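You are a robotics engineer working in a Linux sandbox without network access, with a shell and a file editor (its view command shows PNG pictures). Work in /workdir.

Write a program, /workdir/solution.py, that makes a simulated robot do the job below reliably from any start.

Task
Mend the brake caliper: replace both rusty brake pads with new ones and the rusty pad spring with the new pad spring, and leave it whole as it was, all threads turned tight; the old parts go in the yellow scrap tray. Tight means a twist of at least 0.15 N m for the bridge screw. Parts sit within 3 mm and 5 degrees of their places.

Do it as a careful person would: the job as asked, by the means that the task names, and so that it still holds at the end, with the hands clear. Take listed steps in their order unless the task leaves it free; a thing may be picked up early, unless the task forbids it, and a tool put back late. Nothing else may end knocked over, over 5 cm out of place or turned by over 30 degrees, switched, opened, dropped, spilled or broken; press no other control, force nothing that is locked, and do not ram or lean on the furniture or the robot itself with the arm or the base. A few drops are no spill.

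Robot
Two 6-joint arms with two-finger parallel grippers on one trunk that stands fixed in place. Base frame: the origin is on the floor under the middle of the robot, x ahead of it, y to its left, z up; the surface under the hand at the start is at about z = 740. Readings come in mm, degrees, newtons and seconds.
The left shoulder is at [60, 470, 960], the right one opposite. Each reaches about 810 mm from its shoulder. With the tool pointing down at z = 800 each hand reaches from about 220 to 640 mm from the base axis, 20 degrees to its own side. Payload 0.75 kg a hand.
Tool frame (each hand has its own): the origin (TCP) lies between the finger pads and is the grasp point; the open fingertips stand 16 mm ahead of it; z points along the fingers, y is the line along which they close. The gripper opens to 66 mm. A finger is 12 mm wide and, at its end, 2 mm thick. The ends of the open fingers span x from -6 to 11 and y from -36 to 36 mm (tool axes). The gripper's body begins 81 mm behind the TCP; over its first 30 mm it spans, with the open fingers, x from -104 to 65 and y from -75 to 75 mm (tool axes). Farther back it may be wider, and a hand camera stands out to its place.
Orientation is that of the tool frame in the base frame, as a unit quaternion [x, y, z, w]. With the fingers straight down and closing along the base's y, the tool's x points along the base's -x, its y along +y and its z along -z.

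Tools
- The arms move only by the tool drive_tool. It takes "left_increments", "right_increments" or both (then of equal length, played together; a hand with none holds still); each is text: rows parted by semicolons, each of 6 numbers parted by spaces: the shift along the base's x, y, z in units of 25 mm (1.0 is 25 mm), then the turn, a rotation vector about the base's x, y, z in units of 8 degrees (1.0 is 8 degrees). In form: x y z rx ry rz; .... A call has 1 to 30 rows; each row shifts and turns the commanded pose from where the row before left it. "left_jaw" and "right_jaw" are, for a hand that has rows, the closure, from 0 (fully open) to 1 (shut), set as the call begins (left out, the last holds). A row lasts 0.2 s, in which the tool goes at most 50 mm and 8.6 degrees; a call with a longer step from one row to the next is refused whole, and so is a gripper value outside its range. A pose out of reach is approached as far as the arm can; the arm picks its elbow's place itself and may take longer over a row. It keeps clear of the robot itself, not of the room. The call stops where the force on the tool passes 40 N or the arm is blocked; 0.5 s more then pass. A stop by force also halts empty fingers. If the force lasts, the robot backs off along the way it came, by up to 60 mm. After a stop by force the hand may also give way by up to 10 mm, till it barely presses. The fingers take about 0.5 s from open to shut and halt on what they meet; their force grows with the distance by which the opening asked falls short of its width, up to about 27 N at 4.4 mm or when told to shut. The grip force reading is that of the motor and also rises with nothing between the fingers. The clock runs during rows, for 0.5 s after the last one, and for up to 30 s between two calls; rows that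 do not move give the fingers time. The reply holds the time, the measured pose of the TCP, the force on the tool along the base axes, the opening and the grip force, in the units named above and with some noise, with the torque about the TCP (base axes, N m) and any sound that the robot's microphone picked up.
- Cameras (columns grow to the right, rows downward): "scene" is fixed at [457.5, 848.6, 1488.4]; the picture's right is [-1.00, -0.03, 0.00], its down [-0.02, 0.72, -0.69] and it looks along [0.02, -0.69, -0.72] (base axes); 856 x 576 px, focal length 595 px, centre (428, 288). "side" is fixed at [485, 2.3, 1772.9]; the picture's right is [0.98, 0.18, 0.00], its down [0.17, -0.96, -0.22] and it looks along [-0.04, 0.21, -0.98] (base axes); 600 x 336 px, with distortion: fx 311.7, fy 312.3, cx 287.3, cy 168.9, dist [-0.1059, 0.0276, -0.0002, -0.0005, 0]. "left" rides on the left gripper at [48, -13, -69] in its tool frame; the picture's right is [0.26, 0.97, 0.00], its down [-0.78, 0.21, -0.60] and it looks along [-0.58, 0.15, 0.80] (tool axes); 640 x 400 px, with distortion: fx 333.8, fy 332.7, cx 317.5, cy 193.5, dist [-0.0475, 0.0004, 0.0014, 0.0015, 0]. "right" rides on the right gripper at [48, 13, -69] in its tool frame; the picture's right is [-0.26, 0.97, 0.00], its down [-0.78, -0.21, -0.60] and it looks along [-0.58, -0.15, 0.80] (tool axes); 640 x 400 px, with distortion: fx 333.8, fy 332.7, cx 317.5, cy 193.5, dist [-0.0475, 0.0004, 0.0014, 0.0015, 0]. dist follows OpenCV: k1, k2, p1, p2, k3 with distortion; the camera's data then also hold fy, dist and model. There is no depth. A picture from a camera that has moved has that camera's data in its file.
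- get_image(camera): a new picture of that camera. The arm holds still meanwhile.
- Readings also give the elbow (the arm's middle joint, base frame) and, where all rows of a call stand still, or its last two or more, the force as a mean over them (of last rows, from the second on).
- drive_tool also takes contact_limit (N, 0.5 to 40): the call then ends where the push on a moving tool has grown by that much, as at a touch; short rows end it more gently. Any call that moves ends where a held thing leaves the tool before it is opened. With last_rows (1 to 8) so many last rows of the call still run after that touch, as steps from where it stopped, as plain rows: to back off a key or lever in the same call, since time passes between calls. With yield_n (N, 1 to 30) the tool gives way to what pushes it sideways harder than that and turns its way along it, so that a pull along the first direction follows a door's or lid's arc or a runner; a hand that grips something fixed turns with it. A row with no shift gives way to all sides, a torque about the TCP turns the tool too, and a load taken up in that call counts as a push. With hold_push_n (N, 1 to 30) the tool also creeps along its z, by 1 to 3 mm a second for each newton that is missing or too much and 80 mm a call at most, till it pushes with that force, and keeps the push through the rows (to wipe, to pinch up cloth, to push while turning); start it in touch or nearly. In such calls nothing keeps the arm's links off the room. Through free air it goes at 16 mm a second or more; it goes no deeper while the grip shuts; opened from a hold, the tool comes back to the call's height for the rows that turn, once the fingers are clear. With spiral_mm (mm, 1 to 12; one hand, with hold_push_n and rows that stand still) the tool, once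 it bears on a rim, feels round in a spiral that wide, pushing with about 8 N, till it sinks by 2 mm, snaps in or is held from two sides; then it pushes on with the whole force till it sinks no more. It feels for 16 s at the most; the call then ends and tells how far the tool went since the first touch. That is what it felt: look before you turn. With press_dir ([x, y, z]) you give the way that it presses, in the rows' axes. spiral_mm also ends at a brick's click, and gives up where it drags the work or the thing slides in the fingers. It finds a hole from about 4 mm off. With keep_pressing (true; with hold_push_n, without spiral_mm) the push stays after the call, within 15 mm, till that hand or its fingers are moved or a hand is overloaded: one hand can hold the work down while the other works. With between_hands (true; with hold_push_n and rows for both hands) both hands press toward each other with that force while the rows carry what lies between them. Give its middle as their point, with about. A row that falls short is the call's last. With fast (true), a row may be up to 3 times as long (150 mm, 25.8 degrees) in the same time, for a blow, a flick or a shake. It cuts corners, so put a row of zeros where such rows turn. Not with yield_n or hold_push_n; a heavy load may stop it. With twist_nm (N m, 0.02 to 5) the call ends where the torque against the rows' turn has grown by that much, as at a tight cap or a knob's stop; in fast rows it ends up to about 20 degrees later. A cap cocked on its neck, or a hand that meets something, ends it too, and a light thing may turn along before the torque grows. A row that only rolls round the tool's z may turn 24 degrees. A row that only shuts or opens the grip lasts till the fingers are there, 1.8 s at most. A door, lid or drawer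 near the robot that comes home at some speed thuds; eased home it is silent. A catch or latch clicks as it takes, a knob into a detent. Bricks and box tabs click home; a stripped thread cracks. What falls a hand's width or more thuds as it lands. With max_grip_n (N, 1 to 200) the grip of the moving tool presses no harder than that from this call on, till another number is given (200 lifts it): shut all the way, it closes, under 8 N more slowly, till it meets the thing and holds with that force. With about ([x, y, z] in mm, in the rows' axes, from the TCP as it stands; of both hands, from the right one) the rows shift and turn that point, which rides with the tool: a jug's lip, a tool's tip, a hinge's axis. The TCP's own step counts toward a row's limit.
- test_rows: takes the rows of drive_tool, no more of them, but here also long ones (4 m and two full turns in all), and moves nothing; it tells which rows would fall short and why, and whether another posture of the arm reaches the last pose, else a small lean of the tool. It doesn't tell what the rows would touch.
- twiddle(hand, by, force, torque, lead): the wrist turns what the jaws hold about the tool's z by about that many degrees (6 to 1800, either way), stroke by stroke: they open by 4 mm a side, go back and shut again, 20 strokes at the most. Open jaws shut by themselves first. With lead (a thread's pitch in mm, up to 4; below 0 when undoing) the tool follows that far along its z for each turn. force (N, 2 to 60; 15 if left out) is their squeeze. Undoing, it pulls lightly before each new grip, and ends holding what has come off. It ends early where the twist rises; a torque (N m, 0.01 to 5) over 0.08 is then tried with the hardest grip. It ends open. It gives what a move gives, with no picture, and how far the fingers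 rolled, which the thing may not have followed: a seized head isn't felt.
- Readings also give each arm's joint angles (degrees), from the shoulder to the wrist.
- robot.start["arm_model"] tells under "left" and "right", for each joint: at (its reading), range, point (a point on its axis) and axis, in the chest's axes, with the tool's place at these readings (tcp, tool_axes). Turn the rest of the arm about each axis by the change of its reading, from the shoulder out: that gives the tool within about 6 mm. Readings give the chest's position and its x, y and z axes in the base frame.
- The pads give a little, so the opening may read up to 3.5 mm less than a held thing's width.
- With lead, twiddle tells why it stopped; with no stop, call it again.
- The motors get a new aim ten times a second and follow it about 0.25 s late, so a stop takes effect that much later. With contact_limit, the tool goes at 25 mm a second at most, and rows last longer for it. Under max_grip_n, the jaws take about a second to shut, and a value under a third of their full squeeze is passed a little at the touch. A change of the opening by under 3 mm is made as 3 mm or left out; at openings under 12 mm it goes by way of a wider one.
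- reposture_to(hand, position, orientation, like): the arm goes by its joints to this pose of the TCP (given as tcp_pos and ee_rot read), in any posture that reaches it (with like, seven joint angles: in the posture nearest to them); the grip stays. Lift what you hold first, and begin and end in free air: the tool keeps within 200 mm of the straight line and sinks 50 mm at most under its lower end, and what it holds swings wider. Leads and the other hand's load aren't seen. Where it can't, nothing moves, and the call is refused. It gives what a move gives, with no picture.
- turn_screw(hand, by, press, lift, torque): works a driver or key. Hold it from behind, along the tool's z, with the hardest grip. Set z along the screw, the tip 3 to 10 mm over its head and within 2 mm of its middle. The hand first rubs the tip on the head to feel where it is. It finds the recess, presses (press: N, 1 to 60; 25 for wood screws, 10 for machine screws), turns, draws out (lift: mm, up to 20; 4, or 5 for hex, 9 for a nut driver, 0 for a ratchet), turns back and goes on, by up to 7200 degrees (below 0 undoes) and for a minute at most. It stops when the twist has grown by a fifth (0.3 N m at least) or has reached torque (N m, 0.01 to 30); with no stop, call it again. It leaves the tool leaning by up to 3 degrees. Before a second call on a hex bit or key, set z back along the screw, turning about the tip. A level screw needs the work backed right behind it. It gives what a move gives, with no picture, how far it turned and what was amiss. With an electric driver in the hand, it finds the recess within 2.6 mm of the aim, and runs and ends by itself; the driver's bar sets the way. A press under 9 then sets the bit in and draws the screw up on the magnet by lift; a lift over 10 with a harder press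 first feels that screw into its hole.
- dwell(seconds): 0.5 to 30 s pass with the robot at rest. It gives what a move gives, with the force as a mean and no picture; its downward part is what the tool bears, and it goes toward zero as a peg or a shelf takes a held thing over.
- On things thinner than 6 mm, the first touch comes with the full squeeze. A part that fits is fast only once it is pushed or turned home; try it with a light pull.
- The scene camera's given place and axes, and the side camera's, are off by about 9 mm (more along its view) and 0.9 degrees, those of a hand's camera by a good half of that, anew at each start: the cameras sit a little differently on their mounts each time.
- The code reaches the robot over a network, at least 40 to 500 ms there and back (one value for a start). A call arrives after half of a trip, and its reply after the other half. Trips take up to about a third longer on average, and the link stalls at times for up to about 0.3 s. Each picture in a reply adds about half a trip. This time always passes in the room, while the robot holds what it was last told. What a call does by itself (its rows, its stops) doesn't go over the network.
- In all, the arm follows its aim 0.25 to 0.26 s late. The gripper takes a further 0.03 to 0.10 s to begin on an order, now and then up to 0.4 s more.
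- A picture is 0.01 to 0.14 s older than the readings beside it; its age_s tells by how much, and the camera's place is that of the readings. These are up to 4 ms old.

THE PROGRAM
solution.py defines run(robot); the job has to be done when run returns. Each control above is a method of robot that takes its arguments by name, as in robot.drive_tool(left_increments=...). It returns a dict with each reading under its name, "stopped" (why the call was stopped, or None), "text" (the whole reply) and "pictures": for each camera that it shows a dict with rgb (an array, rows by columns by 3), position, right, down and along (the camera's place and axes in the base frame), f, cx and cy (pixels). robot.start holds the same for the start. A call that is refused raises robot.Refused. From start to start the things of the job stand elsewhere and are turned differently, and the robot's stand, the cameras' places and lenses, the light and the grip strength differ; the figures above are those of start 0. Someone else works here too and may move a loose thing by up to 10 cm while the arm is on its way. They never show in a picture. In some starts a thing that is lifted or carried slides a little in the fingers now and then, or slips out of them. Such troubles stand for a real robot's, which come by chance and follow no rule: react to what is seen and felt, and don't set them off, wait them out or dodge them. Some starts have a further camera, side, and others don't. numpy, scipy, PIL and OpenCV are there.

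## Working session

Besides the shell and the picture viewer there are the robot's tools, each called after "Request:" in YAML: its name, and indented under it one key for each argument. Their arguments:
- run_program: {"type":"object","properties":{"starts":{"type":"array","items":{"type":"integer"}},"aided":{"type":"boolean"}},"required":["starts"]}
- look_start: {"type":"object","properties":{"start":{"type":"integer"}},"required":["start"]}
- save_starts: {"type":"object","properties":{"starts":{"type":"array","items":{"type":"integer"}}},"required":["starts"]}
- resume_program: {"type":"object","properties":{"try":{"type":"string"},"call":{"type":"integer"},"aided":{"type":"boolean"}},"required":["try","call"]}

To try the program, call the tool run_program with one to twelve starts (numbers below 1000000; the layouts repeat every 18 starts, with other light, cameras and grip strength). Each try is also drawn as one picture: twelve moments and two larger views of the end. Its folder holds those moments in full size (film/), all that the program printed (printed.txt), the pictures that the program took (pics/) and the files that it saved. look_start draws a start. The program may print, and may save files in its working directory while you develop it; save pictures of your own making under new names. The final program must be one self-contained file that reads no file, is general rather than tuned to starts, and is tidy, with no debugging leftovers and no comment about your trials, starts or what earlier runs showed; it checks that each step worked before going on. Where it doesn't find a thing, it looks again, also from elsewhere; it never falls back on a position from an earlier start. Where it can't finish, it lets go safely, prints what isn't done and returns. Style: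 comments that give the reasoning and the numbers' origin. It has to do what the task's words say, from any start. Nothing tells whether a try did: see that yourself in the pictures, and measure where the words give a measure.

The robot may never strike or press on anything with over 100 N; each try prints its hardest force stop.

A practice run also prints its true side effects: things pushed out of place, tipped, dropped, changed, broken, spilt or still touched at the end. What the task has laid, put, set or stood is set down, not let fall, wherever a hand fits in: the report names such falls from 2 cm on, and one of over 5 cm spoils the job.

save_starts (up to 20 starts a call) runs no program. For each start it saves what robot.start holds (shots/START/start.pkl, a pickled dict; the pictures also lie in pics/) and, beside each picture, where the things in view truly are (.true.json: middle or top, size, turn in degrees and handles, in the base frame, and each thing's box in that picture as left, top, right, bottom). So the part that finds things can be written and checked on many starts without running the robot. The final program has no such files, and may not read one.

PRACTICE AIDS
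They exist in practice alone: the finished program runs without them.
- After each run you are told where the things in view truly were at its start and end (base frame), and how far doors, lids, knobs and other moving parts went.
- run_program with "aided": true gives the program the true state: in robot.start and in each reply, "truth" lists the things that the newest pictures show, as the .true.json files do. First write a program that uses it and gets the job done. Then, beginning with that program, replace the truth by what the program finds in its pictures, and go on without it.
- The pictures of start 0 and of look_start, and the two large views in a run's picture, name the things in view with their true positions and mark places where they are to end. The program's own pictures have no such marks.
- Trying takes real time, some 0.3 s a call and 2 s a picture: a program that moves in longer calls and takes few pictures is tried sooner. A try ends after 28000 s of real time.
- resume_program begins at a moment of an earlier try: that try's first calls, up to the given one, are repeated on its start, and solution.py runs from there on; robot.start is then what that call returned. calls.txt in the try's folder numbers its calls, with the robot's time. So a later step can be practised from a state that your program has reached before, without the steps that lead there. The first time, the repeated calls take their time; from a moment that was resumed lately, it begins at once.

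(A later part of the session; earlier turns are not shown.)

```bash
cd /workdir && cat src/c_parts.py | head -80 && cat x_dev.py && cat bd.sh && cat x_slip.py
```

```text
# ---------------------------------------------------------------------------------------------
# The things of the job. Sizes are in mm, measured by fitting these solids to close pictures.
# Fixtures have their origin on the bench under their middle; loose parts as noted.
# ---------------------------------------------------------------------------------------------

BENCH = 740.        # height of the bench top, from the task
DECK = 96.          # the caliper's machined top face, over the bench
SCREW_SPAN = 56.    # each threaded hole lies this far along the caliper from its middle
PAD_SEAT = 18.5     # a seated pad's middle lies this far from the disc's middle plane
PAD_HEIGHT = 76.    # and this high over the bench
SPRING_SEAT = 90.   # the spring lies on the pads' shoulders, between their tabs
HEAD_SEAT = 112.    # a tight screw's head bears on the bridge at this height
PITCH = 1.25        # M8
SCREW_FREE = 7.7    # a screw that has left its thread stands this much higher
TRAY_FLOOR = 4.

# Paint, then mean and deviation of colour_features() for it.
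PAINTS = [(GREY, (-.1, 0, 0), (.3, .04, .07)), (DARK, (-1.3, 0, 0), (.35, .06, .08)),
          (YELLOW, (-.45, .17, -1.1), (.35, .08, .35)), (RED, (-.8, 1.0, -.5), (.3, .3, .2)),
          (RUST, (-1., .35, -.4), (.35, .1, .14)), (BLUE, (-.6, -.55, .85), (.35, .2, .25)),
          (TEAL, (-.85, -.45, .35), (.3, .13, .1)), (GREEN, (-.6, -.7, -.2), (.3, .2, .12))]


def across(points):
    """Lays an upright prism along x: its outline then spans y and z."""
    return points[:, [2, 0, 1]]


@lru_cache(maxsize=200)
def finger_shape(gap):
    """Both fingers at an opening, in the tool's axes: a wedge to the tip, and the bow behind it."""
    y = gap / 2
    wedge = np.vstack([box((-2, 8), (y, y + 1.7), [16]), box((-16.6, 16.1), (y + 4, y + 19.7), [-25])])
    bow = np.vstack([box((-17.5, 17), (y + 4, y + 21), [-23]), box((-22, 20), [y + 38], [-36]),
                     box((-36, 27), (y + 9, y + 42), [-80])])
    return Shape([Solid(points * (1, side, 1), DARK, trust)
                  for side in (1, -1) for points, trust in ((wedge, 1), (bow, 0))])


@lru_cache(maxsize=70)
def hand_shape(gap):
    """What may touch things: the fingers, their rail, the motor, a camera on either side, the wrist."""
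    y = gap / 2
    bow = np.vstack([box((-17.5, 17), (y + 4, y + 21), [-23]), box((-23, 23), (y + 6, y + 38), [-40]),
                     box((-19, 19), (y + 6, y + 42), [-80])])
    rail = np.vstack([box((-21, 21), (-75, 75), (-79, -103)), box((-24, 33), (-25, 25), (-79, -103))])
    housing = np.vstack([box([x], (-22, 22), [z]) for x, z in ((-103, -94), (-113, -117), (-72, -140),
                                                               (-25, -105), (-25, -140))])
    bodies = [bow, bow * (1, -1, 1), rail, box((-30, 30), (-32, 32), (-100, -190)), housing,
              box((36, 66), (-25, 25), (-65, -95)), box((-38, 38), (-38, 38), (-165, -240))]
    return Shape([*finger_shape(gap).solids[::2], *(Solid(points, DARK) for points in bodies)])


def stand_shape():
    """The table that the arms stand on; it is higher than the bench."""
    return Shape([Solid(box((-200, 235), (-700, 700), (0, 150)), DARK, 0)])


def ring(points, halves, paint, trust):
    """Four solids that make up a convex body with an upright rectangular opening through it."""
    solids = []
    for side in (1, -1):
        for axis, half in enumerate(halves):
            outer = points[side * points[:, axis] > 0]
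            inner = outer.copy()
            inner[:, axis] = side * half
            solids.append(Solid(np.vstack([outer, inner]), paint, trust))
    return solids


def caliper_shape():
    """Lengthwise along y. The window for the pads is 52 by 84; four pieces surround it."""
    face = slab(37.9, 67.7, 6.5, (DECK - .4, DECK - .2))
    body = np.vstack([slab(38, 67.8, 6.5, [DECK - .4]), slab(40.7, 70.5, 10, [DECK - 3.2]),
                      slab(41.7, 71.5, 10, (44, DECK - 6)), slab(38.7, 68.5, 10, [39])])
    solids = [Solid(box((-61.7, 61.7), (-103.8, 103.8), (0, 9.7)), TEAL),
              Solid(box((-10.5, 10.5), (-72, 72), (9, 74)), STEEL, 0),
              *ring(face, (26, 42), GREY, 1), *ring(body, (26.3, 42.3), RED, .3)]
    for side in (1, -1):


# ---- development harness ----
import pickle as _pk, time as _tm, traceback as _tb, builtins as _bi
np.set_printoptions(precision=1, suppress=True, linewidth=250)
RESUME = None
STOP_AFTER = None
LIMIT = 4500
_T = open('trace.txt', 'w', buffering=1)
_S = dict(calls=0, time=0., truth=None, pics=0, job=None, origin=None, depth=0)
def tr(*a): _bi.print('%4d %5.0f' % (_S['calls'], _S['time']), *a, file=_T)
def print(*a): tr('##', *a); (a and str(a[0]).startswith(('  ', 'Stopped', 'The ', 'Not'))) and _bi.print('%d %.0fs' % (_S['calls'], _S['time']), *a)
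class _Spy:
    def __init__(s, robot): s._r, s.start, s.Refused = robot, robot.start, robot.Refused
    def __getattr__(s, name):
        f = getattr(s._r, name)
        def g(**k):
            _S['calls'] += 1
            if _S['time'] > LIMIT: raise RuntimeError('harness time limit')
            try: r = f(**k)
            except s.Refused as e: tr('REFUSED', name, e); raise
            _S['time'] = r.get('time', _S['time'])
            if name == 'get_image':
                _S['pics'] += 1; t = r.get('truth'); _S['truth'] = t['things'] if isinstance(t, dict) else t; _S['data'] = r['pictures'][k['camera']]
            else:
                extra = [l for l in r['text'].split('\n') if not l.startswith(('chest', 'left_', 'right_', 'time', 'left ', 'right '))]
                if r.get('stopped') or 'out of reach' in r['text'] or 'sound' in r['text'] or 'hear' in r['text']: tr('REPLY', name, r.get('stopped'), '|', ' '.join(extra)[:200])
            return r
        return g
_NAMES = {'new pad': ('new brake pad', 0), 'rusty pad': ('rusty brake pad', 0), 'new spring': ('new pad spring', 6.3), 'rusty spring': ('rusty pad spring', 6.3),
          'bridge': ('pad bridge', 8), 'hinge screw': ('bridge screw', -8.5), 'far screw': ('bridge screw', -8.5), 'scrap tray': ('yellow scrap tray', 20)}
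def _rel(thing):
    job = _S['job']; P = thing.place()
    if job.caliper.known():
        C = job.caliper.place(); C = C @ pose(rotation=rot_z(180 * (C[0, 0] < 0))); P = inv(C) @ P
    return P
def _vs(thing):
    if thing.name not in _NAMES or not thing.known(): return ''
    n, dz = _NAMES[thing.name]; P = _rel(thing); c = carry(P, (0, 0, dz)); s = 'at %s yaw %.0f tilt %.0f' % (c, yaw_of(P), angle_between(P[:3, 2], EZ))
    ts = [t for t in _S['truth'] or [] if t['name'] == n]
    if ts and _S['origin'] is not None:
        t = min(ts, key=lambda t: norm(t['centre'] - _S['origin'] - c))
        s += ' ERR %s yaw %.0f tilt %s' % (c - (t['centre'] - _S['origin']), wrapped(yaw_of(P) - t['yaw'] - 90, 180), t.get('tilt'))
    return s
_fits = []
_fit = fit
def fit(*a, **k): r = _fit(*a, **k); _S['fit'] = r; return r
def _wrap(cls, name, before=None, after=None):
    f = getattr(cls, name)
    def g(self, *a, **k):
        if before: before(self, *a, **k)
        r = f(self, *a, **k)
        if after: after(r, self, *a, **k)
        return r
    setattr(cls, name, g)
def _state(job):
    ref = lambda b: None if b is None else ('arm', job.arms.index(b)) if b in job.arms else ('thing', job.things.index(b))
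    plain = lambda o, skip: {k: v for k, v in vars(o).items() if k not in skip and isinstance(v, (int, float, str, bool, np.ndarray, np.generic, type(None)))}
    return dict(state=job.state.copy(), doubt=job.doubt.copy(), things=[(ref(t.base), plain(t, ('errors', 'base', 'span', 'paint'))) for t in job.things],
                arms=[(ref(a.held), plain(a, ('errors', 'held', 'span'))) for a in job.arms], busy=ref(job.busy), job=plain(job, ('state', 'doubt', 'busy')), casts=job.casts)
def _restore(job, st):
    de = lambda r: None if r is None else (job.arms if r[0] == 'arm' else job.things)[r[1]]
    job.state[:] = st['state']; job.doubt[:] = st['doubt']; job.busy = de(st['busy']); vars(job).update(st['job']); job.casts = st['casts']
    for t, (b, v) in zip(job.things, st['things']): vars(t).update(v); t.base = de(b)
    for a, (h, v) in zip(job.arms, st['arms']): vars(a).update(v); a.held = de(h)
def _b_learn(self, picture, arm, thing, along=(), **k): _S['pre'] = _state(self); _S['was'] = inv(arm.camera()) @ thing.place()
def _a_learn(ok, self, picture, arm, thing, along=(), **k):
    f = _S['fit']; now = inv(arm.camera()) @ thing.place(); d = change_between(np.eye(4), inv(_S['was']) @ now, thing.shape.middle)
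    tr('  learn#%d p%d' % (len(_fits), _S['pics']), arm.side[0], thing.name, 'ok' if ok else 'NO', '%d/%.2f' % (f.count, f.share), 'd %.1f/%.1f' % (norm(d[:3]), norm(d[3:])), _vs(thing))
    st = _S['pre']; st['doubt'] = st['doubt'].astype(np.float32)
    _fits.append(dict(pic=_S['pics'], call=_S['calls'], side=arm.side, thing=self.things.index(thing) if thing in self.things else None, along=[self.things.index(x) for x in along], k=k, st=st, ok=ok, truth=_S['truth']))
_wrap(Cell, 'learn', _b_learn, _a_learn)
_pics = {}
def _a_pic(p, self, camera): _pics[_S['pics']] = dict(_S['data'], rgb=cv2.imencode('.jpg', np.asarray(_S['data']['rgb'], np.uint8), [1, 97, cv2.IMWRITE_JPEG_SAMPLING_FACTOR, cv2.IMWRITE_JPEG_SAMPLING_FACTOR_444])[1], camera=camera)
_wrap(Cell, 'picture', None, _a_pic)
_drv = []
_wrap(Arm, 'drive', lambda self, aims, *a, **k: _S.update(d0=(self.joints.copy(), self.aim.copy())), lambda r, self, aims, *a, **k: _drv.append(dict(
    side=self.side, call=_S['calls'], t=_S['time'], q0=_S['d0'][0], aim0=_S['d0'][1], aims=np.array(aims), q=self.joints.copy(), aim=self.aim.copy(), sag=self.sag.copy(), touching=self.touching,
    held=bool(self.held), stop=r, k=k, M=self.reply[self.side + '_moment'], F=self.reply[self.side + '_wrist_force'], gap=self.gap)))
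_wrap(Arm, 'settle', lambda self, *a, **k: _S.update(c0=_S['calls']), lambda r, self, target, s=0, u=0, point=TIP, **k: tr('  settle', r, _S['calls'] - _S['c0'], self.miss(target, point)))
_wrap(Arm, 'lower', None, lambda r, self, target, e=0, point=TIP, *a, **k: tr('  lower %.1f' % r, self.miss(target, point)))
_wrap(Arm, 'shut', None, lambda r, self: tr('  shut %.1f force %.0f' % (self.gap, self.reply[self.side + '_gripper_force'])))
_wrap(Handler, 'pick', lambda self, arm, part, g: tr('pick', part.name, arm.side, 'w', g.width, 'x%.1f' % g.extra, 'lean %.0f' % angle_between((part.place() @ g.pose)[:3, 2], -EZ), arm.rough_joints(part.place() @ g.pose).round(), _vs(part)))
_wrap(Handler, 'set_down', lambda self, arm, base, local: tr('set_down', base and base.name, local[:3, 3], '%.0f' % yaw_of(local)))
_wrap(Handler, 'release', lambda self, arm, base, local, d: tr('release', _vs(arm.held), 'lead', (arm.aim - arm.joints - arm.sag)))
_wrap(Mover, 'find', lambda self, thing, *a, **k: tr('find', thing.name), lambda r, self, thing, *a, **k: tr('found', r, r and thing.place()[:3, 3], r and round(yaw_of(thing.place()))))
_wit = []
_wrap(Mover, 'witnesses', None, lambda r, self, point: _wit.append(dict(pics=list(range(_S['pics'] - len(r) + 1, _S['pics'] + 1)), cams=[w.camera for w in r], st=_state(self), truth=_S['truth'], point=point)))
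_wrap(Mover, 'whereabouts', lambda self, part, near: tr('whereabouts', part.name, near), lambda r, self, part, near: (_wit[-1].update(thing=self.things.index(part), found=r), tr(' wit#%d' % (len(_wit) - 1), *['%s up %s' % (p[:3, 3], p[2, :3]) for p in r])))
_wrap(Job, 'locate', None, lambda r, self, part: tr('located', r, part.base and part.base.name, r and part.place()[2, :3], _vs(part)))
_wrap(Handler, 'plan_aside', None, lambda r, self, part, *a: tr('aside', r[0].side, 'rel', r[1].pose[:3, 2], 'tip', carry(r[1].pose, TIP), 'w', r[1].width, 'to', r[2][:3, 3], 'up', r[2][2, :3], 'lean %.0f' % angle_between((r[2] @ r[1].pose)[:3, 2], -EZ)))
_wrap(Handler, 'refit', lambda self, p, arm: _S.update(was0=arm.held.on(arm)), lambda r, self, p, arm: tr('  refit', change_between(_S['was0'], arm.held.on(arm), TIP), 'gap %.1f' % arm.gap))
_wrap(Spinner, '__init__', None, lambda r, self, *a: tr('spinner', self.arm.side, self.lean, self.low, self.high))
_wrap(Spinner, 'let_go', lambda self, held: tr(' stroke', 'ok' if held else 'MISS', 'gap %.1f' % self.arm.gap, 'flats', self.flats, 'rise %.1f' % self.rise()))
_wrap(Spinner, 'lifts_out', None, lambda r, self: tr(' lifts', r))
_wrap(Spinner, 'force_on', None, lambda r, self, a: tr(' twist %.2f' % r))
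_job_init, _steps, _attempt, _run = Job.__init__, Job.steps, Job.attempt, run
def _init(self, robot):
    _job_init(self, robot); _S['job'] = self
    if RESUME:
        ck = _pk.load(open(RESUME, 'rb')); _restore(self, ck['st']); _S.update(calls=ck['calls'], origin=ck['origin'], first=ck['step'], album=ck['album'])
        self.album = [(np.unpackbits(g).reshape(400, 640) > 0, Lens(dict(l, rgb=np.zeros((400, 640)))), c) for g, l, c in ck['album']]
        r = robot.dwell(seconds=.5)
        for a in self.arms: a.note(r)
Job.__init__ = _init
def _my_steps(self):
    st = _steps(self); _S['names'] = [n for n, _ in st]; _S['k'] = _S.get('first', 0)
    return st[_S['k']:STOP_AFTER]
Job.steps = _my_steps
def _my_attempt(self, step):
    alb = [(np.packbits(g), dict(f=l.focal[0], fy=l.focal[1], cx=l.centre[0], cy=l.centre[1], dist=l.dist), c) for g, l, c in self.album]
    _pk.dump(dict(st=_state(self), calls=_S['calls'], origin=_S['origin'], step=_S['k'], album=alb), open('ck%02d.pkl' % _S['k'], 'wb'))
    tr('CHECKPOINT', _S['k']); _S['k'] += 1
    return _attempt(self, step)
Job.attempt = _my_attempt
def run(robot):
    spy = _Spy(robot); t0 = _tm.time()
    global RESUME
    if isinstance(RESUME, list):
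        r = robot.dwell(seconds=.5); here = np.r_[r['left_tcp_pos'], r['right_tcp_pos']]
        def off(p):
            st = _pk.load(open(p, 'rb'))['st']; s0 = _pk.load(open(p.rsplit('/', 1)[0] + '/start.pkl', 'rb'))
            class R: start = s0
            return norm(here - np.concatenate([Arm(R, side).forward(v['joints'])[:3, 3] for side, (_, v) in zip(('left', 'right'), st['arms'])]))
        RESUME = min(RESUME, key=off); _bi.print('resume', RESUME[14:], '%.1f' % off(RESUME))
    if RESUME: spy.start = _pk.load(open(RESUME.rsplit('/', 1)[0] + '/start.pkl', 'rb'))
    else:
        t = robot.start.get('truth'); t = t['things'] if isinstance(t, dict) else t
        b = [x for x in t or [] if x['name'] == 'pad bridge']
        if b: _S['origin'] = np.array([*b[0]['centre'][:2], 740.])
    _pk.dump(dict(spy.start), open('start.pkl', 'wb'))
    try: _run(spy)
    except Exception: e = _tb.format_exc(); tr(e); _bi.print(e[-700:])
    finally:
        _pk.dump(dict(fits=_fits, pics=_pics, drv=_drv, wit=_wit), open('fits.pkl', 'wb'))
        _bi.print('calls %d pics %d sim %.0fs real %.0fs cpu %.0fs' % (_S['calls'], _S['pics'], _S['time'], _tm.time() - t0, _tm.process_time()))
_wrap(Job, 'sort_out', None, lambda r, self, f, things, *a: tr('sorted', *['%s %.0f' % (t.name, yaw_of(t.place())) for t in things]))
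#!/bin/sh
# bd.sh ["run/ckNN run/ckNN ..."|-] [STOP_AFTER]
cd /workdir; cat src/*.py x_dev.py $X > solution.py
if [ -n "$1" ] && [ "$1" != "-" ]; then echo "RESUME = ['/workdir/runs/%s.pkl' % p for p in '$1'.split()]" >> solution.py
  for p in $1; do k=$(echo $p | sed 's/.*ck0*//'); echo $p $(grep "CHECKPOINT ${k:-0}\$" runs/${p%/*}/trace.txt | awk '{print $1}'); done; fi
[ -n "$2" ] && echo "STOP_AFTER = $2" >> solution.py
python3 -c "import ast;ast.parse(open('solution.py').read())"


# ---- practice only: lets parts go at random points of a carry, to exercise the recovery ----
_rng = np.random.default_rng(); _drive0 = Arm.drive; SLIPS = dict(rate=.3, bridge=0., most=5)
def _slippy(self, aims, jaw=None, rest=0):
    if self.held and len(aims) and _S.get('fuse') is not None and not self.touching:
        way = np.cumsum(norm(np.diff([self.forward(q)[:3, 3] for q in (self.aim, *aims)], axis=0), axis=1))
        if way[-1] > _S['fuse']:
            k = np.searchsorted(way, _S['fuse']); _S['fuse'] = None; SLIPS['most'] -= 1
            _drive0(self, aims[:k + 1]); tr('INJECT', _vs(self.held)); _drive0(self, [], jaw=1 - (self.gap + 9) / 66, rest=4)
            raise Lost(self.held, 'let go')
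        _S['fuse'] -= way[-1]
    return _drive0(self, aims, jaw, rest)
Arm.drive = _slippy
def _arm_fuse(self, arm, part, grip):
    on = SLIPS['most'] > 0 and _rng.random() < SLIPS['bridge' if part is self.bridge else 'rate']
    _S['fuse'] = (_rng.uniform(15, 70) if _rng.random() < (.3 if part is self.bridge else .45) else _rng.uniform(70, 260 if part is self.bridge else 450)) if on else None
_wrap(Handler, 'pick', _arm_fuse)
```

```bash
cd /workdir && cat src/e_arm.py && cat src/h_hand.py
```

```text
# ---------------------------------------------------------------------------------------------
# The arms. Joint angles here: azimuth, upper arm from upright, elbow bend, forearm roll, wrist
# bend, tool roll. All zero is the arm stretched straight up.
# ---------------------------------------------------------------------------------------------

DOWN = np.diag([-1., 1, -1])        # fingers straight down, closing along the base's y
TIP = np.array([3., 0, 16])         # between the fingertips, in the tool's axes
FULL_GAP = 66.
# The ranges of robot.start["arm_model"] in these angles, less a margin for sag. The elbow keeps
# 17 degrees of bend, since a stretched arm cannot correct its reach.
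LOWEST = np.array([-170, -85, 17, -165, 12, -168.])
HIGHEST = np.array([170, 80.3, 160, 165, 121, 168.])
# Half of the band in which each joint's friction holds it still, from reversing small steps.
FRICTION = np.array([.15, .8, .42, .15, .2, .15])
# Where the middle of that band lies, since the arm sags, and by how much this may differ.
SAG, SAG_RANGE = np.array([[0, -.8, -.55, 0, 0, 0], [.3, .9, .8, .4, .5, .4]])
PARKED = np.array([0, -20, 115, 0, 85, 0.])
STILL = "0 0 0 0 0 0"


class Trouble(Exception):
    """A step did not work."""


class Stuck(Trouble):
    """A part does not follow a light pull."""


class Lost(Trouble):
    """A thing is not where it was believed to be."""

    def __init__(self, thing, how):
        super().__init__("the %s %s" % (thing.name, how))
        self.thing = thing


def sweep(start, goal, pace):
    """Joints along the even way from start to goal; a pace of 6 is about 50 mm a row."""
    count = int(abs(goal - start) @ (1.2, 1.2, 1, 1, 1, .8) / pace) + 1
    return [start + (goal - start) * (k + 1) / count for k in range(count)]


def hoisted(q, angle):
    """Raising the upper arm lifts the hand by about 7 mm a degree; the wrist makes up for its tilt."""
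    return np.clip(q + (0, -angle, 0, 0, angle, 0), LOWEST, HIGHEST)


class Arm:
    """One arm: its kinematics, its calibration and moves that land where they are meant to."""

    def __init__(self, robot, side):
        self.robot, self.side = robot, side
        model = robot.start["arm_model"][side]
        points = np.array(model["point"])
        self.shoulder = points[1] + np.round(robot.start["chest position"])
        self.links = [norm(b - a) for a, b in
                      ((points[1], points[3]), (points[3], points[5]), (points[5], model["tcp"]))]
        self.sag, self.held, self.adrift, self.touching, self.rows_played = SAG, None, True, False, 0
        self.base = self.grip = None
        self.joints = self.aim = self.inverse(self.reading(robot.start))
        self.note(robot.start)
        self.mount = inv(self.reading(robot.start)) @ camera_pose(robot.start["pictures"][side])
        # Joint offsets (6), shoulder shift (3), sag of shoulder and elbow (2), camera mount (6),
        # and what is left over near the posture of the last picture (6).
        self.errors, self.seen_at = np.zeros(23), self.joints

    def reading(self, reply):
        return pose(reply[self.side + "_tcp_pos"],
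                    Rotation.from_quat(reply[self.side + "_ee_rot"]).as_matrix())

    def chain(self, q):
        """Elbow, wrist and the tool's pose, as the motors would report them."""
        base = rot_z(q[0])
        upper, fore = base @ rot_y(q[1]), base @ rot_y(q[1] + q[2])
        tool = fore @ rot_z(q[3]) @ rot_y(q[4]) @ rot_z(q[5])
        elbow = self.shoulder + self.links[0] * upper[:, 2]
        wrist = elbow + self.links[1] * fore[:, 2]
        return elbow, wrist, pose(wrist + self.links[2] * tool[:, 2], tool)

    def forward(self, q):
        return self.chain(q)[2]

    def inverse(self, tools):
        """Joints for one or many reported poses, elbow up; beyond reach it comes out straight."""
        upper, fore, hand = self.links
        wrist = tools[..., :3, 3] - hand * tools[..., :3, 2] - self.shoulder
        far = norm(wrist, axis=-1)
        rise, inner, bend = np.arccos(np.clip(
            [wrist[..., 2] / far, (far ** 2 + upper ** 2 - fore ** 2) / (2 * upper * far),
             (far ** 2 - upper ** 2 - fore ** 2) / (2 * upper * fore)], -1, 1))
        azimuth, pitch = np.arctan2(wrist[..., 1], wrist[..., 0]), rise - inner + bend
        ca, sa, cp, sp = np.cos(azimuth), np.sin(azimuth), np.cos(pitch), np.sin(pitch)
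        forearm = np.array([[ca * cp, sa * cp, -sp], [-sa, ca, 0 * ca], [ca * sp, sa * sp, cp]])
        m = np.einsum("ij...,...jk->ik...", forearm, tools[..., :3, :3])
        return np.degrees(np.stack([azimuth, rise - inner, bend, np.arctan2(m[1, 2], m[0, 2]),
                                    np.arccos(np.clip(m[2, 2], -1, 1)), np.arctan2(m[2, 1], -m[2, 0])], -1))

    def rough_joints(self, tools):
        return self.inverse(shifted(tools, -self.errors[6:9])) - self.errors[:6]

    def strain(self, tools):
        """How ill poses suit the arm: its aim scatters as it stretches and as the hand leans."""
        q = self.rough_joints(tools)
        lean = np.degrees(np.arccos(np.clip(-tools[..., 2, 2], -1, 1)))
        spare = np.minimum(q - LOWEST, HIGHEST - q).min(-1)
        cost = (np.clip(50 - q[..., 2], 0, None) / 11) ** 2 + (lean / 22) ** 2 + (q[..., 5] / 200) ** 2
        return np.where((spare > 3) & (lean < 68), cost + np.clip(7 - spare, 0, None) ** 2 / 4, np.inf)

    def nearness(self, q):
        return np.exp(-.5 * np.sum(((q - self.seen_at) / (15, 15, 25, 25, 25, 80)) ** 2))

    def place(self, q=None):
        """The true pose of the tool at these joint readings."""
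        q, errors = self.joints if q is None else q, self.errors
        bent = q + errors[:6]
        bent[1:3] += errors[9:11] * (np.sin(np.radians([q[1], q[1] + q[2]])) - (.75, 1))
        tool = shifted(self.forward(bent), errors[6:9])
        return motion(errors[17:] * self.nearness(q), tool[:3, 3]) @ tool

    def camera(self, tool=None):
        return (self.place() if tool is None else tool) @ motion(self.errors[11:17], TIP) @ self.mount

    def joints_for(self, tool):
        """The readings at which the tool truly has this pose; None if the arm cannot take it."""
        q = self.rough_joints(tool)
        for _ in range(2):
            q = self.inverse(tool @ inv(self.place(q)) @ self.forward(q))
        return q if np.all((q >= LOWEST) & (q <= HIGHEST)) else None

    def note(self, reply):
        self.reply = reply
        self.gap = reply[self.side + "_finger_gap"]
        self.joints = self.inverse(self.reading(reply))

    def anchor(self):
        """Rows are steps from the robot's own command; this sets that command to a known pose.

        A stop moves the command, and over many rows it creeps by some millimetres."""
        aim, self.rows_played = self.forward(self.aim), 0
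        try:
            self.note(self.robot.reposture_to(
                hand=self.side, position=aim[:3, 3].tolist(), like=self.reply[self.side + "_joint angles"],
                orientation=Rotation.from_matrix(aim[:3, :3]).as_quat().tolist()))
            self.adrift = bool(self.reply["stopped"])
        except self.robot.Refused:
            self.adrift = True

    def drive(self, aims, jaw=None, rest=0):
        """Plays joint aims, one a row. Returns the reason if the robot stopped the call."""
        if self.adrift or (self.rows_played > 36 and not self.touching):
            self.anchor()
        poses, rows = [self.forward(q) for q in (self.aim, *aims)], []
        for a, b in zip(poses, poses[1:]):
            row = change_between(a, b) / (25, 25, 25, 8, 8, 8)
            parts = int(max(norm(row[:3]) / 1.95, norm(row[3:]) / 1.07)) + 1
            rows += [" ".join("%.6f" % x for x in row / parts)] * parts
        rows += [STILL] * rest
        self.rows_played += len(rows)
        options = {} if jaw is None else {self.side + "_jaw": float(np.clip(jaw, 0, 1))}
        for first in range(0, len(rows), 30):
            options[self.side + "_increments"] = ";".join(rows[first:first + 30])
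            try:
                reply = self.robot.drive_tool(**options)
            except self.robot.Refused as refusal:
                self.adrift = True
                raise Trouble("a move was refused: %s" % refusal) from refusal
            self.note(reply)
            stopped = reply["stopped"] or ("out of reach" in reply["text"] and "out of reach")
            if stopped:
                self.aim = self.joints + self.sag
                self.anchor()
                if self.held and "left the tool" in stopped:
                    raise Lost(self.held, "slipped out of the fingers")
                return stopped
        if len(aims):
            self.aim = aims[-1]

    def follow(self, path, touching=False, rest=0):
        """Moves the joints along a path, the aims leading each joint by its sag and friction."""
        lead, band = self.aim - self.joints, 1.3 * FRICTION
        if not (self.touching or self.adrift):
            self.sag = np.clip(self.sag, lead - band, lead + band).clip(SAG - SAG_RANGE, SAG + SAG_RANGE)
        aims, slack, last = [], np.clip(lead - self.sag, -band, band), self.joints
        for q in path:
            step = q - last
            wanted = np.sign(step) * np.maximum(FRICTION, np.sign(step) * slack)
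            slack = slack + (wanted - slack) * np.clip(abs(step) / .08, 0, 1)
            aims.append(q + self.sag + slack)
            last = q
        self.touching = touching
        return self.drive(aims, rest=rest)

    def path_through(self, poses):
        path = [self.joints_for(tool) for tool in poses]
        if any(q is None for q in path):
            raise Trouble("the %s arm cannot reach %s" % (self.side, poses[-1][:3, 3].round()))
        return path

    def glide(self, target, pace=8., touching=False):
        """Goes straight to a pose, in rows of `pace` mm and at most half as many degrees."""
        start = self.place()
        change = change_between(start, target)
        count = int(max(norm(change[:3]), 2 * norm(change[3:])) / pace) + 1
        poses = [motion(change * (k + 1) / count, start[:3, 3]) @ start for k in range(count)]
        return self.follow(self.path_through(poses), touching)

    def miss(self, target, point=TIP):
        """How far a point of the tool is from where the target pose puts it, and the turn left."""
        tool = self.place()
        return change_between(tool, target, carry(tool, point))

    def settle(self, target, sideways=1., upright=1.5, point=TIP, tries=6):
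        """Nudges the tool in free air until it is at the pose; friction leaves it short at first."""
        for _ in range(tries):
            miss, tool = self.miss(target, point), self.place()
            if norm(miss[:2]) < sideways and abs(miss[2]) < upright and norm(miss[3:]) < 1.2:
                return True
            miss[3:] *= norm(miss[3:]) > 1
            if self.glide(motion(miss, carry(tool, point)) @ tool, 10):
                break
        return False

    def approach(self, target, pace, sideways, upright, tries=6):
        """Glides to a pose and settles there. Returns whether nothing was in the way."""
        if not self.glide(target, pace):
            self.settle(target, sideways, upright, tries=tries)
        return norm(self.miss(target)[:3]) < 7

    def lower(self, target, enough=1.5, point=TIP, presses=(1, 4, 7)):
        """Sinks to a pose against light contact, and tells how far above it the tool stays.

        The arm gives about 2 mm for each newton, so aiming 7 mm too deep is still a light push."""
        for press in presses:
            self.glide(raised(target, -press), 3, touching=True)
            high = -self.miss(target, point)[2]
            if high < enough:
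                break
        return high

    def rise(self, height):
        """Goes straight up by so much; where it cannot, the upper arm lifts the hand in an arc."""
        target = raised(self.place(), height)
        if height > 5 and self.joints_for(target) is not None:
            self.glide(target)
        elif height > 5:
            self.follow(sweep(self.joints, hoisted(self.joints, height / 7), 2))

    def open_to(self, gap):
        self.drive([], jaw=1 - gap / FULL_GAP, rest=2)

    def shut(self):
        self.drive([], jaw=1, rest=4)


# ---------------------------------------------------------------------------------------------
# Picking parts up and setting them down.
# ---------------------------------------------------------------------------------------------

# The tool's pose in the part's axes, the opening it reads, the opening to come with, an added
# cost if the grip is a makeshift, and how much of the hand's usual margin it gives up.
Grip = namedtuple("Grip", "pose width opening extra slack", defaults=[0])


def pinches(point, axis, width, play, extra=0., slant=0):
    """Grips from above that close along an axis at a point of a part, at every lean about it.

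    A fingertip that leans, or slants to the other one's side, reaches lower with one corner, so
    it grips higher."""
    grips = []
    for closing in (axis, -axis):
        for lean in range(-45, 46, 5):
            along = turn(closing * lean) @ -EZ
            axes = turn(np.cross(axis, EZ) * slant) @ np.array([np.cross(closing, along), closing, along]).T
            tips = np.add(point, EZ * (4 * abs(axes[2, 0]) + .4 * (width + play) * abs(axes[2, 1])))
            grips.append(Grip(pose(tips - axes @ TIP, axes), width, width + play, extra))
    return grips


def all_round(points, axis, width, play, extra, depths=(5, 3, 1.5, 0, -1), step=10):
    """Grips along an axis that come from any side; the farther past a point they reach, the better."""
    grips = []
    for along in turn(np.outer(range(0, 360, step), axis)) @ np.roll(axis, 1):
        for closing in (axis, -axis):
            axes = np.array([np.cross(closing, along), closing, along]).T
            grips += [Grip(pose(point + depth * along - axes @ TIP, axes), width, width + play,
                           extra + (depths[0] - depth) / 3) for point in points for depth in depths]
    return grips


def askew(grips, up):
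    """The grips that come from above; square ones also turned about the vertical and slanted to one side."""
    varied = []
    for grip in (each for each in grips if each.pose[:3, 2] @ up < -.5):
        tips, side = carry(grip.pose, TIP), np.cross(up, grip.pose[:3, 1])
        varied += [grip] if abs(grip.pose[:3, 1]).max() < .999 else [
            Grip(shifted(turned(turned(grip.pose, side * slant, tips), up * skew, tips),
                         up * .4 * grip.opening * np.radians(abs(slant))),
                 grip.width, grip.opening + abs(skew) / 5, grip.extra + 1 + abs(skew) / 10 + abs(slant) / 4)
            for skew in (0, -20, 20) for slant in (0, -12, 12)]
    return varied


def squared(tool):
    """A tool's pose in a part's axes once the fingers have shut and turned the part square to them."""
< truncated lines 306-397 >
...each in (rest, ups[u])) and part.admits(grip):
                chosen[side] = grip
        return list(chosen.values())

    def bench_places(self, part, rest=None):
        """Poses on bare bench that leave 20 mm free all round the part, upright unless told.

        Farther out than x = 570 the arms aim badly."""
        rest = part.rests[0] if rest is None else rest
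        xs, ys = np.arange(240, 700, 5.), np.arange(-540, 540, 5.)
        ground = lattice(xs, ys, [BENCH]).reshape(-1, 3)
        others = self.scenery(without=self.riders(part))
        free = np.min([self.gaps(ground + EZ * height, others) - height for height in (2, 14)], axis=0) > -.1
        for snag in self.snags:
            free &= norm((ground - snag)[:, :2], axis=1) > 50
        places = np.array([pose((x, y, 0), rot_z(yaw)) for x in range(320, 571, 25)
                           for y in range(-450, 451, 25) for yaw in range(0, 360, 20)]) @ rest
        points = places[:, :2, :3] @ part.shape.spots[::10].T + places[:, :2, 3:]
        cells = np.int32((points[:, 0] - xs[0]) / 5), np.int32((points[:, 1] - ys[0]) / 5)
        for usable in (free & self.bare(ground), free):
            margin = 5 * cv2.distanceTransform(np.uint8(usable).reshape(len(xs), -1), cv2.DIST_L2, 3)
            fitting = margin[cells].min(1) > 20
            if fitting.sum() > 100:
                break
        return places[fitting]

    def plan(self, part, places, lift, care=1., extra=0.):
        """The cost of bringing a part to one of these places, and the arm and grip to begin with.

        The last item is None, or a pose on the bench where the part has to be gripped anew."""
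        here, grips, rest = part.place(), part.grips, None
        if here[2, 2] < .9 and places[:, 2, 2].min() < .9:     # it lies on its side, and may stay so
            grips, rest = self.any_grips(part) or grips, max(part.flats, key=lambda flat: flat[2, :3] @ here[2, :3])
        take = self.taking(part, grips)
        leave = care * self.strains(grips, places, lift) + np.reshape(extra, (-1, 1))
        direct, index = cheapest(take + leave, lambda a, p, g: self.clear(part, places[p], grips[g]))
        best = (direct, self.arms[index[0]], grips[index[2]], None) if index else (np.inf, None, None, None)
        if direct > self.RELAY + 1 and np.isfinite(take).any():
            finish = np.array([[cheapest(row[:, g], lambda p: self.clear(part, places[p], grip), 4)[0]
                                for g, grip in enumerate(grips)] for row in leave])
            spots = self.bench_places(part, rest)
            between = self.strains(grips, spots, 25) / 2
            legs = take + between, between + finish[:, None]
            way = norm(spots[:, :3, 3] - here[:3, 3], axis=1) + norm(spots[:, :3, 3] - places[0, :3, 3], axis=1)
            totals = sum(leg.min((0, 2)) for leg in legs) + way / 600 + self.RELAY

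            # These totals leave out whether the hand has room, so they only bound the cost from below.
            for s in np.argsort(totals)[:80]:
                if totals[s] >= best[0] - .3:
                    break
                (first, index), (second, _) = (
                    cheapest(leg[:, s], lambda a, g: self.clear(part, spots[s], grips[g]), 12) for leg in legs)
                total = first + second + way[s] / 600 + self.RELAY
                if total < best[0]:
                    best = total, self.arms[index[0]], grips[index[1]], spots[s]
        return best

    def plan_aside(self, part, grips, take, drop=.5):
        """The arm, grip and place by which a part best gets onto the bench near the caliper.

        A part that cannot be set upright yet is laid where a next grip can do that."""
        best = np.inf, None, None, None
        for rest, cost in part.stances:
            costs = take + [cost if self.clear_of_bench(part, rest, grip, drop) else np.inf for grip in grips]
            if costs.min() >= best[0]:
                continue
            places = self.bench_places(part, rest)
            extra = sum(norm(places[:, :3, 3] - thing.place()[:3, 3], axis=1) for thing in (part, self.caliper)) / 200
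            onward = self.righting_grips(part, rest) if rest[2, 2] < .1 else None
            if onward == []:
                continue
            if onward:
                strains = self.strains(onward, places, 65).min(0)
                extra += strains.min(1) / 2

            @lru_cache(maxsize=None)
            def goes_on(p, berth):
                return not onward or self.clear(part, raised(places[p], .5), onward[strains[p].argmin()], berth=berth)

            costs = costs + self.strains(grips, places, 25) / 2 + extra[:, None]
            # A tilted part gives way as it lands, and then the hand sinks up to 16 mm lower than planned.
            for berth, risk in ((16, 0), (6, 4)):
                total, index = cheapest(costs + risk, lambda a, p, g: goes_on(p, berth / 2) and self.clear(
                    part, raised(places[p], drop), grips[g], berth=berth), 2000)
                if index:
                    break
            if total < best[0]:
                best = total, self.arms[index[0]], grips[index[2]], places[index[1]]
        if np.isinf(best[0]):
            raise Trouble("no hand can put the %s on the bench" % part.name)
        return best[1:]

    def best_place(self, arm, places, lift, extra=0.):
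        """Of these places, the one that suits the grip the hand has; the last 3 mm the part may drop."""
        part = arm.held
        costs = self.strains([arm.grip], places, lift)[self.arms.index(arm), :, 0] + extra
        _, index = cheapest(costs, lambda p: self.clear(part, raised(places[p], 3), arm.grip))
        if index is None:
            raise Trouble("the %s cannot be put in its place from this grip" % part.name)
        return places[index]

    def put_aside(self, arm):
        """Sets the held part on the bench. If it has to be left tilted, it topples and is looked for anew."""
        part, take = arm.held, np.array([[[0 if each is arm else np.inf]] for each in self.arms])
        try:
            _, _, place = self.plan_aside(part, [arm.grip], take, 5)
        except Trouble:
            # It has swung too far in the fingers, so it is put down as it hangs from an upright hand.
            rest = stance(part.shape, DOWN @ arm.grip.pose[:3, :3].T)
            places = self.bench_places(part, raised(rest, max(0, BENCH - carry(rest @ arm.grip.pose, TIP)[2])))
            place = self.best_place(arm, places, 25, norm(places[:, :3, 3] - part.place()[:3, 3], axis=1) / 200)
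        self.set_down(arm, None, place)
        if max(abs(place[2, :3])) < .999:
            self.forget(part)

    def bring_out(self, part):
        """Fetches a part out of a corner, or sets it up after a fall."""
        grips = self.any_grips(part)
        varied = [] if grips else askew([*part.grips, *part.makeshifts], part.place()[2, :3])
        # In a tight corner the hand gives up its margin, and at last brushes past: the arm yields to 1 N.
        for slack in (0, 3.5, 6.5):
            grips = grips or self.any_grips(part, [grip._replace(slack=slack) for grip in varied])
        if not grips:
            raise Lost(part, "lies where no hand gets at it")
        take = self.taking(part, grips)
        try:
            arm, grip, _ = self.plan_aside(part, grips, take)
        except Trouble:
            a, _, g = np.unravel_index(take.argmin(), take.shape)
            arm, grip = self.arms[a], grips[g]
        self.pick(arm, part, grip)
        self.put_aside(arm)

    def lift_of(self, part):
        """How far a part has to rise to be free: the rack's slots are 16 mm deep, and a part that
        lies on its side may swing down."""
        return (part.draw if part.base is self.caliper else 30) + 35 * min(1, 1 - part.place()[2, 2])

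    def sees(self, arm, part, ends=0.):
        """Corrects the belief from where the hand is now. Returns whether the part shows there."""
        picture = self.snap(arm)
        if part.base:
            self.learn(picture, arm, part.base)
        return self.learn(picture, arm, part, count=20, ends=ends)

    def grasp(self, arm, part, grip):
        """Brings the fingers to a part, looking on the way, and shuts them on it."""
        def tool(back=0):
            return backed(part.place() @ grip.pose, back)

        def check():
            # Someone may have moved it meanwhile, unless it is in the caliper.
            if not self.sees(arm, part) and part.base is not self.caliper:
                raise Lost(part, "is not where it was")

        self.use(arm)
        arm.open_to(grip.opening)
        if arm.joints_for(tool(90)) is not None:
            self.travel(arm, tool(90))
            self.sees(arm, part)
        self.travel(arm, tool(40))
        check()
        for _ in range(3):
            if not arm.approach(tool(16), 6, 1.2, 2):
                arm.glide(tool(50))
                raise Lost(part, "is not as free as it seemed")
            check()
            arm.approach(tool(), 3, 1.5, 1, tries=2)
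            if norm(arm.miss(tool())[:3]) < 3.5:    # else a finger has come down on top of something
                break
        arm.shut()
        if not -2.2 < arm.gap - grip.width < (.6 * (grip.opening - grip.width) if grip.extra else 3):
            arm.open_to(grip.opening)
            arm.glide(backed(arm.place(), 40))
            raise Lost(part, "was not between the fingers")
        # Shutting centres the part and squares it to the fingers; in their plane it stays put.
        slid = change_between(inv(grip.pose), part.on(arm), TIP) * (1, 0, 1, 0, 1, 0)
        local, crooked = motion(slid, TIP) @ inv(squared(grip.pose)), grip.extra > 0
        self.put(part, arm, local, held_doubt(local, 1, 1.2 + 3 * crooked, .4 + 3 * crooked))
        arm.held, arm.grip = part, grip._replace(pose=inv(local), extra=1, slack=0)
        part.doubted, part.dropped = False, True

    def pick(self, arm, part, grip):
        lift, base = self.lift_of(part), part.base
        self.grasp(arm, part, grip)
        gripped, local = arm.place(), part.on(base) if base else part.place()
        # A pad may cant and wedge in its slot; lifting in stages keeps the pull under about 20 N.
        for height in np.linspace(0, lift, int(lift / 40) + 2)[1:]:
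            stopped = arm.glide(raised(gripped, height), 4) or arm.miss(raised(gripped, height))[2] > 20
            if stopped:
                break
        else:
            arm.settle(raised(gripped, lift), 4, 4, tries=3)
        if stopped or arm.miss(raised(gripped, lift))[2] > 6:
            arm.lower(gripped)
            self.release(arm, base, local, spread(1.5, 2))
            raise Stuck("the %s does not come free" % part.name)
        self.check_hold(arm)

    def check_hold(self, arm, over=None):
        """Makes sure the part is still held, and sees how it sits now; it creeps in any grip."""
        part = arm.held
        if arm.gap < arm.grip.width / 2:
            raise Lost(part, "slipped out of the fingers")
        picture = self.snap(arm)
        if over:
            self.learn(picture, arm, over)
        self.widen(part, held_doubt(part.on(arm), 1, 1, .2))
        if not self.learn(picture, arm, part, count=15, share=.7):
            self.refit(picture, arm)
        arm.grip = arm.grip._replace(pose=inv(part.on(arm)))
        return picture

    def refit(self, picture, arm):
        """Finds the held part after it has slid, or swung about the line between the fingertips."""
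        part, tool = arm.held, arm.place()
        others, trials, least = self.scenery(arm, self.riders(part)), [], 20
        axes, was = np.kron(np.eye(2), tool[:3, :3]), part.on(arm)
        for swing, slide, twist in ((0, 3.5, .5), (0, 12, .5), *((angle, 3.5, 5) for angle in range(-90, 91, 15))):
            result = fit(picture, arm.camera(), [(part.shape, tool @ turned(was, EY * swing, TIP))], others,
                         axes @ spread((slide, .5, 3.5), (twist, 7, twist)) @ axes.T, carry(tool, TIP), search=True)
            if result.good(least, .6, .3):
                trials.append((result.share - 5 / result.count - abs(swing) / 900, twist,
                               inv(tool) @ result.step @ tool @ turned(was, EY * swing, TIP)))
                if result.good(40, .8):
                    break
            if twist < 1:   # steel mirrors what is near it, so a poor fit alone does not prove a swing
                least = max(least, .8 * result.count)
        if trials:
            _, twist, local = max(trials, key=lambda trial: trial[0])
            self.put(part, arm, local, held_doubt(local, 1, 1.5, min(twist, 1.5)))
            self.learn(picture, arm, part, count=15)

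    def carrying(self, arm, place):
        """The tool's pose that brings the held part to a place."""
        return place @ inv(arm.held.on(arm))

    def release(self, arm, base, local, doubt):
        part, arm.held = arm.held, None
        part.dropped = False
        self.put(part, base, local, doubt)
        arm.follow([arm.joints])    # takes the push off, lest the hand jump as it opens
        arm.open_to(arm.grip.opening)
        arm.glide(backed(arm.place(), 20), 4)
        arm.glide(backed(arm.place(), 20), 6)

    def bring_over(self, arm, place, height):
        """Carries the held part to a height over a place, or by as much higher as it may swing down."""
        part, tool = arm.held, self.carrying(arm, raised(place, height))
        droop = carry(raised(place, height), part.shape.corners)[:, 2].min() - carry(tool, swung(arm, tool))[:, 2].min()
        higher = raised(tool, max(droop, 0))
        self.travel(arm, tool if arm.joints_for(higher) is None else higher)

    def set_down(self, arm, base, local):
        """Stands the held part on the bench or on a base, feeling for the surface."""
        def place():
            return base.place() @ local if base else local

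        def tool(height):
            return self.carrying(arm, raised(place(), height))

        grip = arm.grip
        self.bring_over(arm, place(), 25)
        self.check_hold(arm, base)
        if angle_between(grip.pose[:3, 2], arm.grip.pose[:3, 2]) > 8:
            self.best_place(arm, place()[None], 25)     # it has swung; is there still room for the hand?
        wary = len(self.snags) < 4
        if arm.approach(tool(10), 4, 3, 2.5, tries=3) or not wary:
            for depth in (4, 8, 12, 16):
                arm.glide(tool(-depth), 2.5, touching=True)
                if -arm.miss(tool(-depth))[2] > 3.5:
                    break
        if wary and -arm.miss(tool(0))[2] > 7:
            self.snags.append(place()[:3, 3])
            arm.rise(40)
            raise Trouble("the %s met something above its place" % arm.held.name)
        reached = level(arm.held.on(base) if base else arm.held.place(), [local])
        self.release(arm, base, reached, upright_doubt(reached, 2, 2))
```

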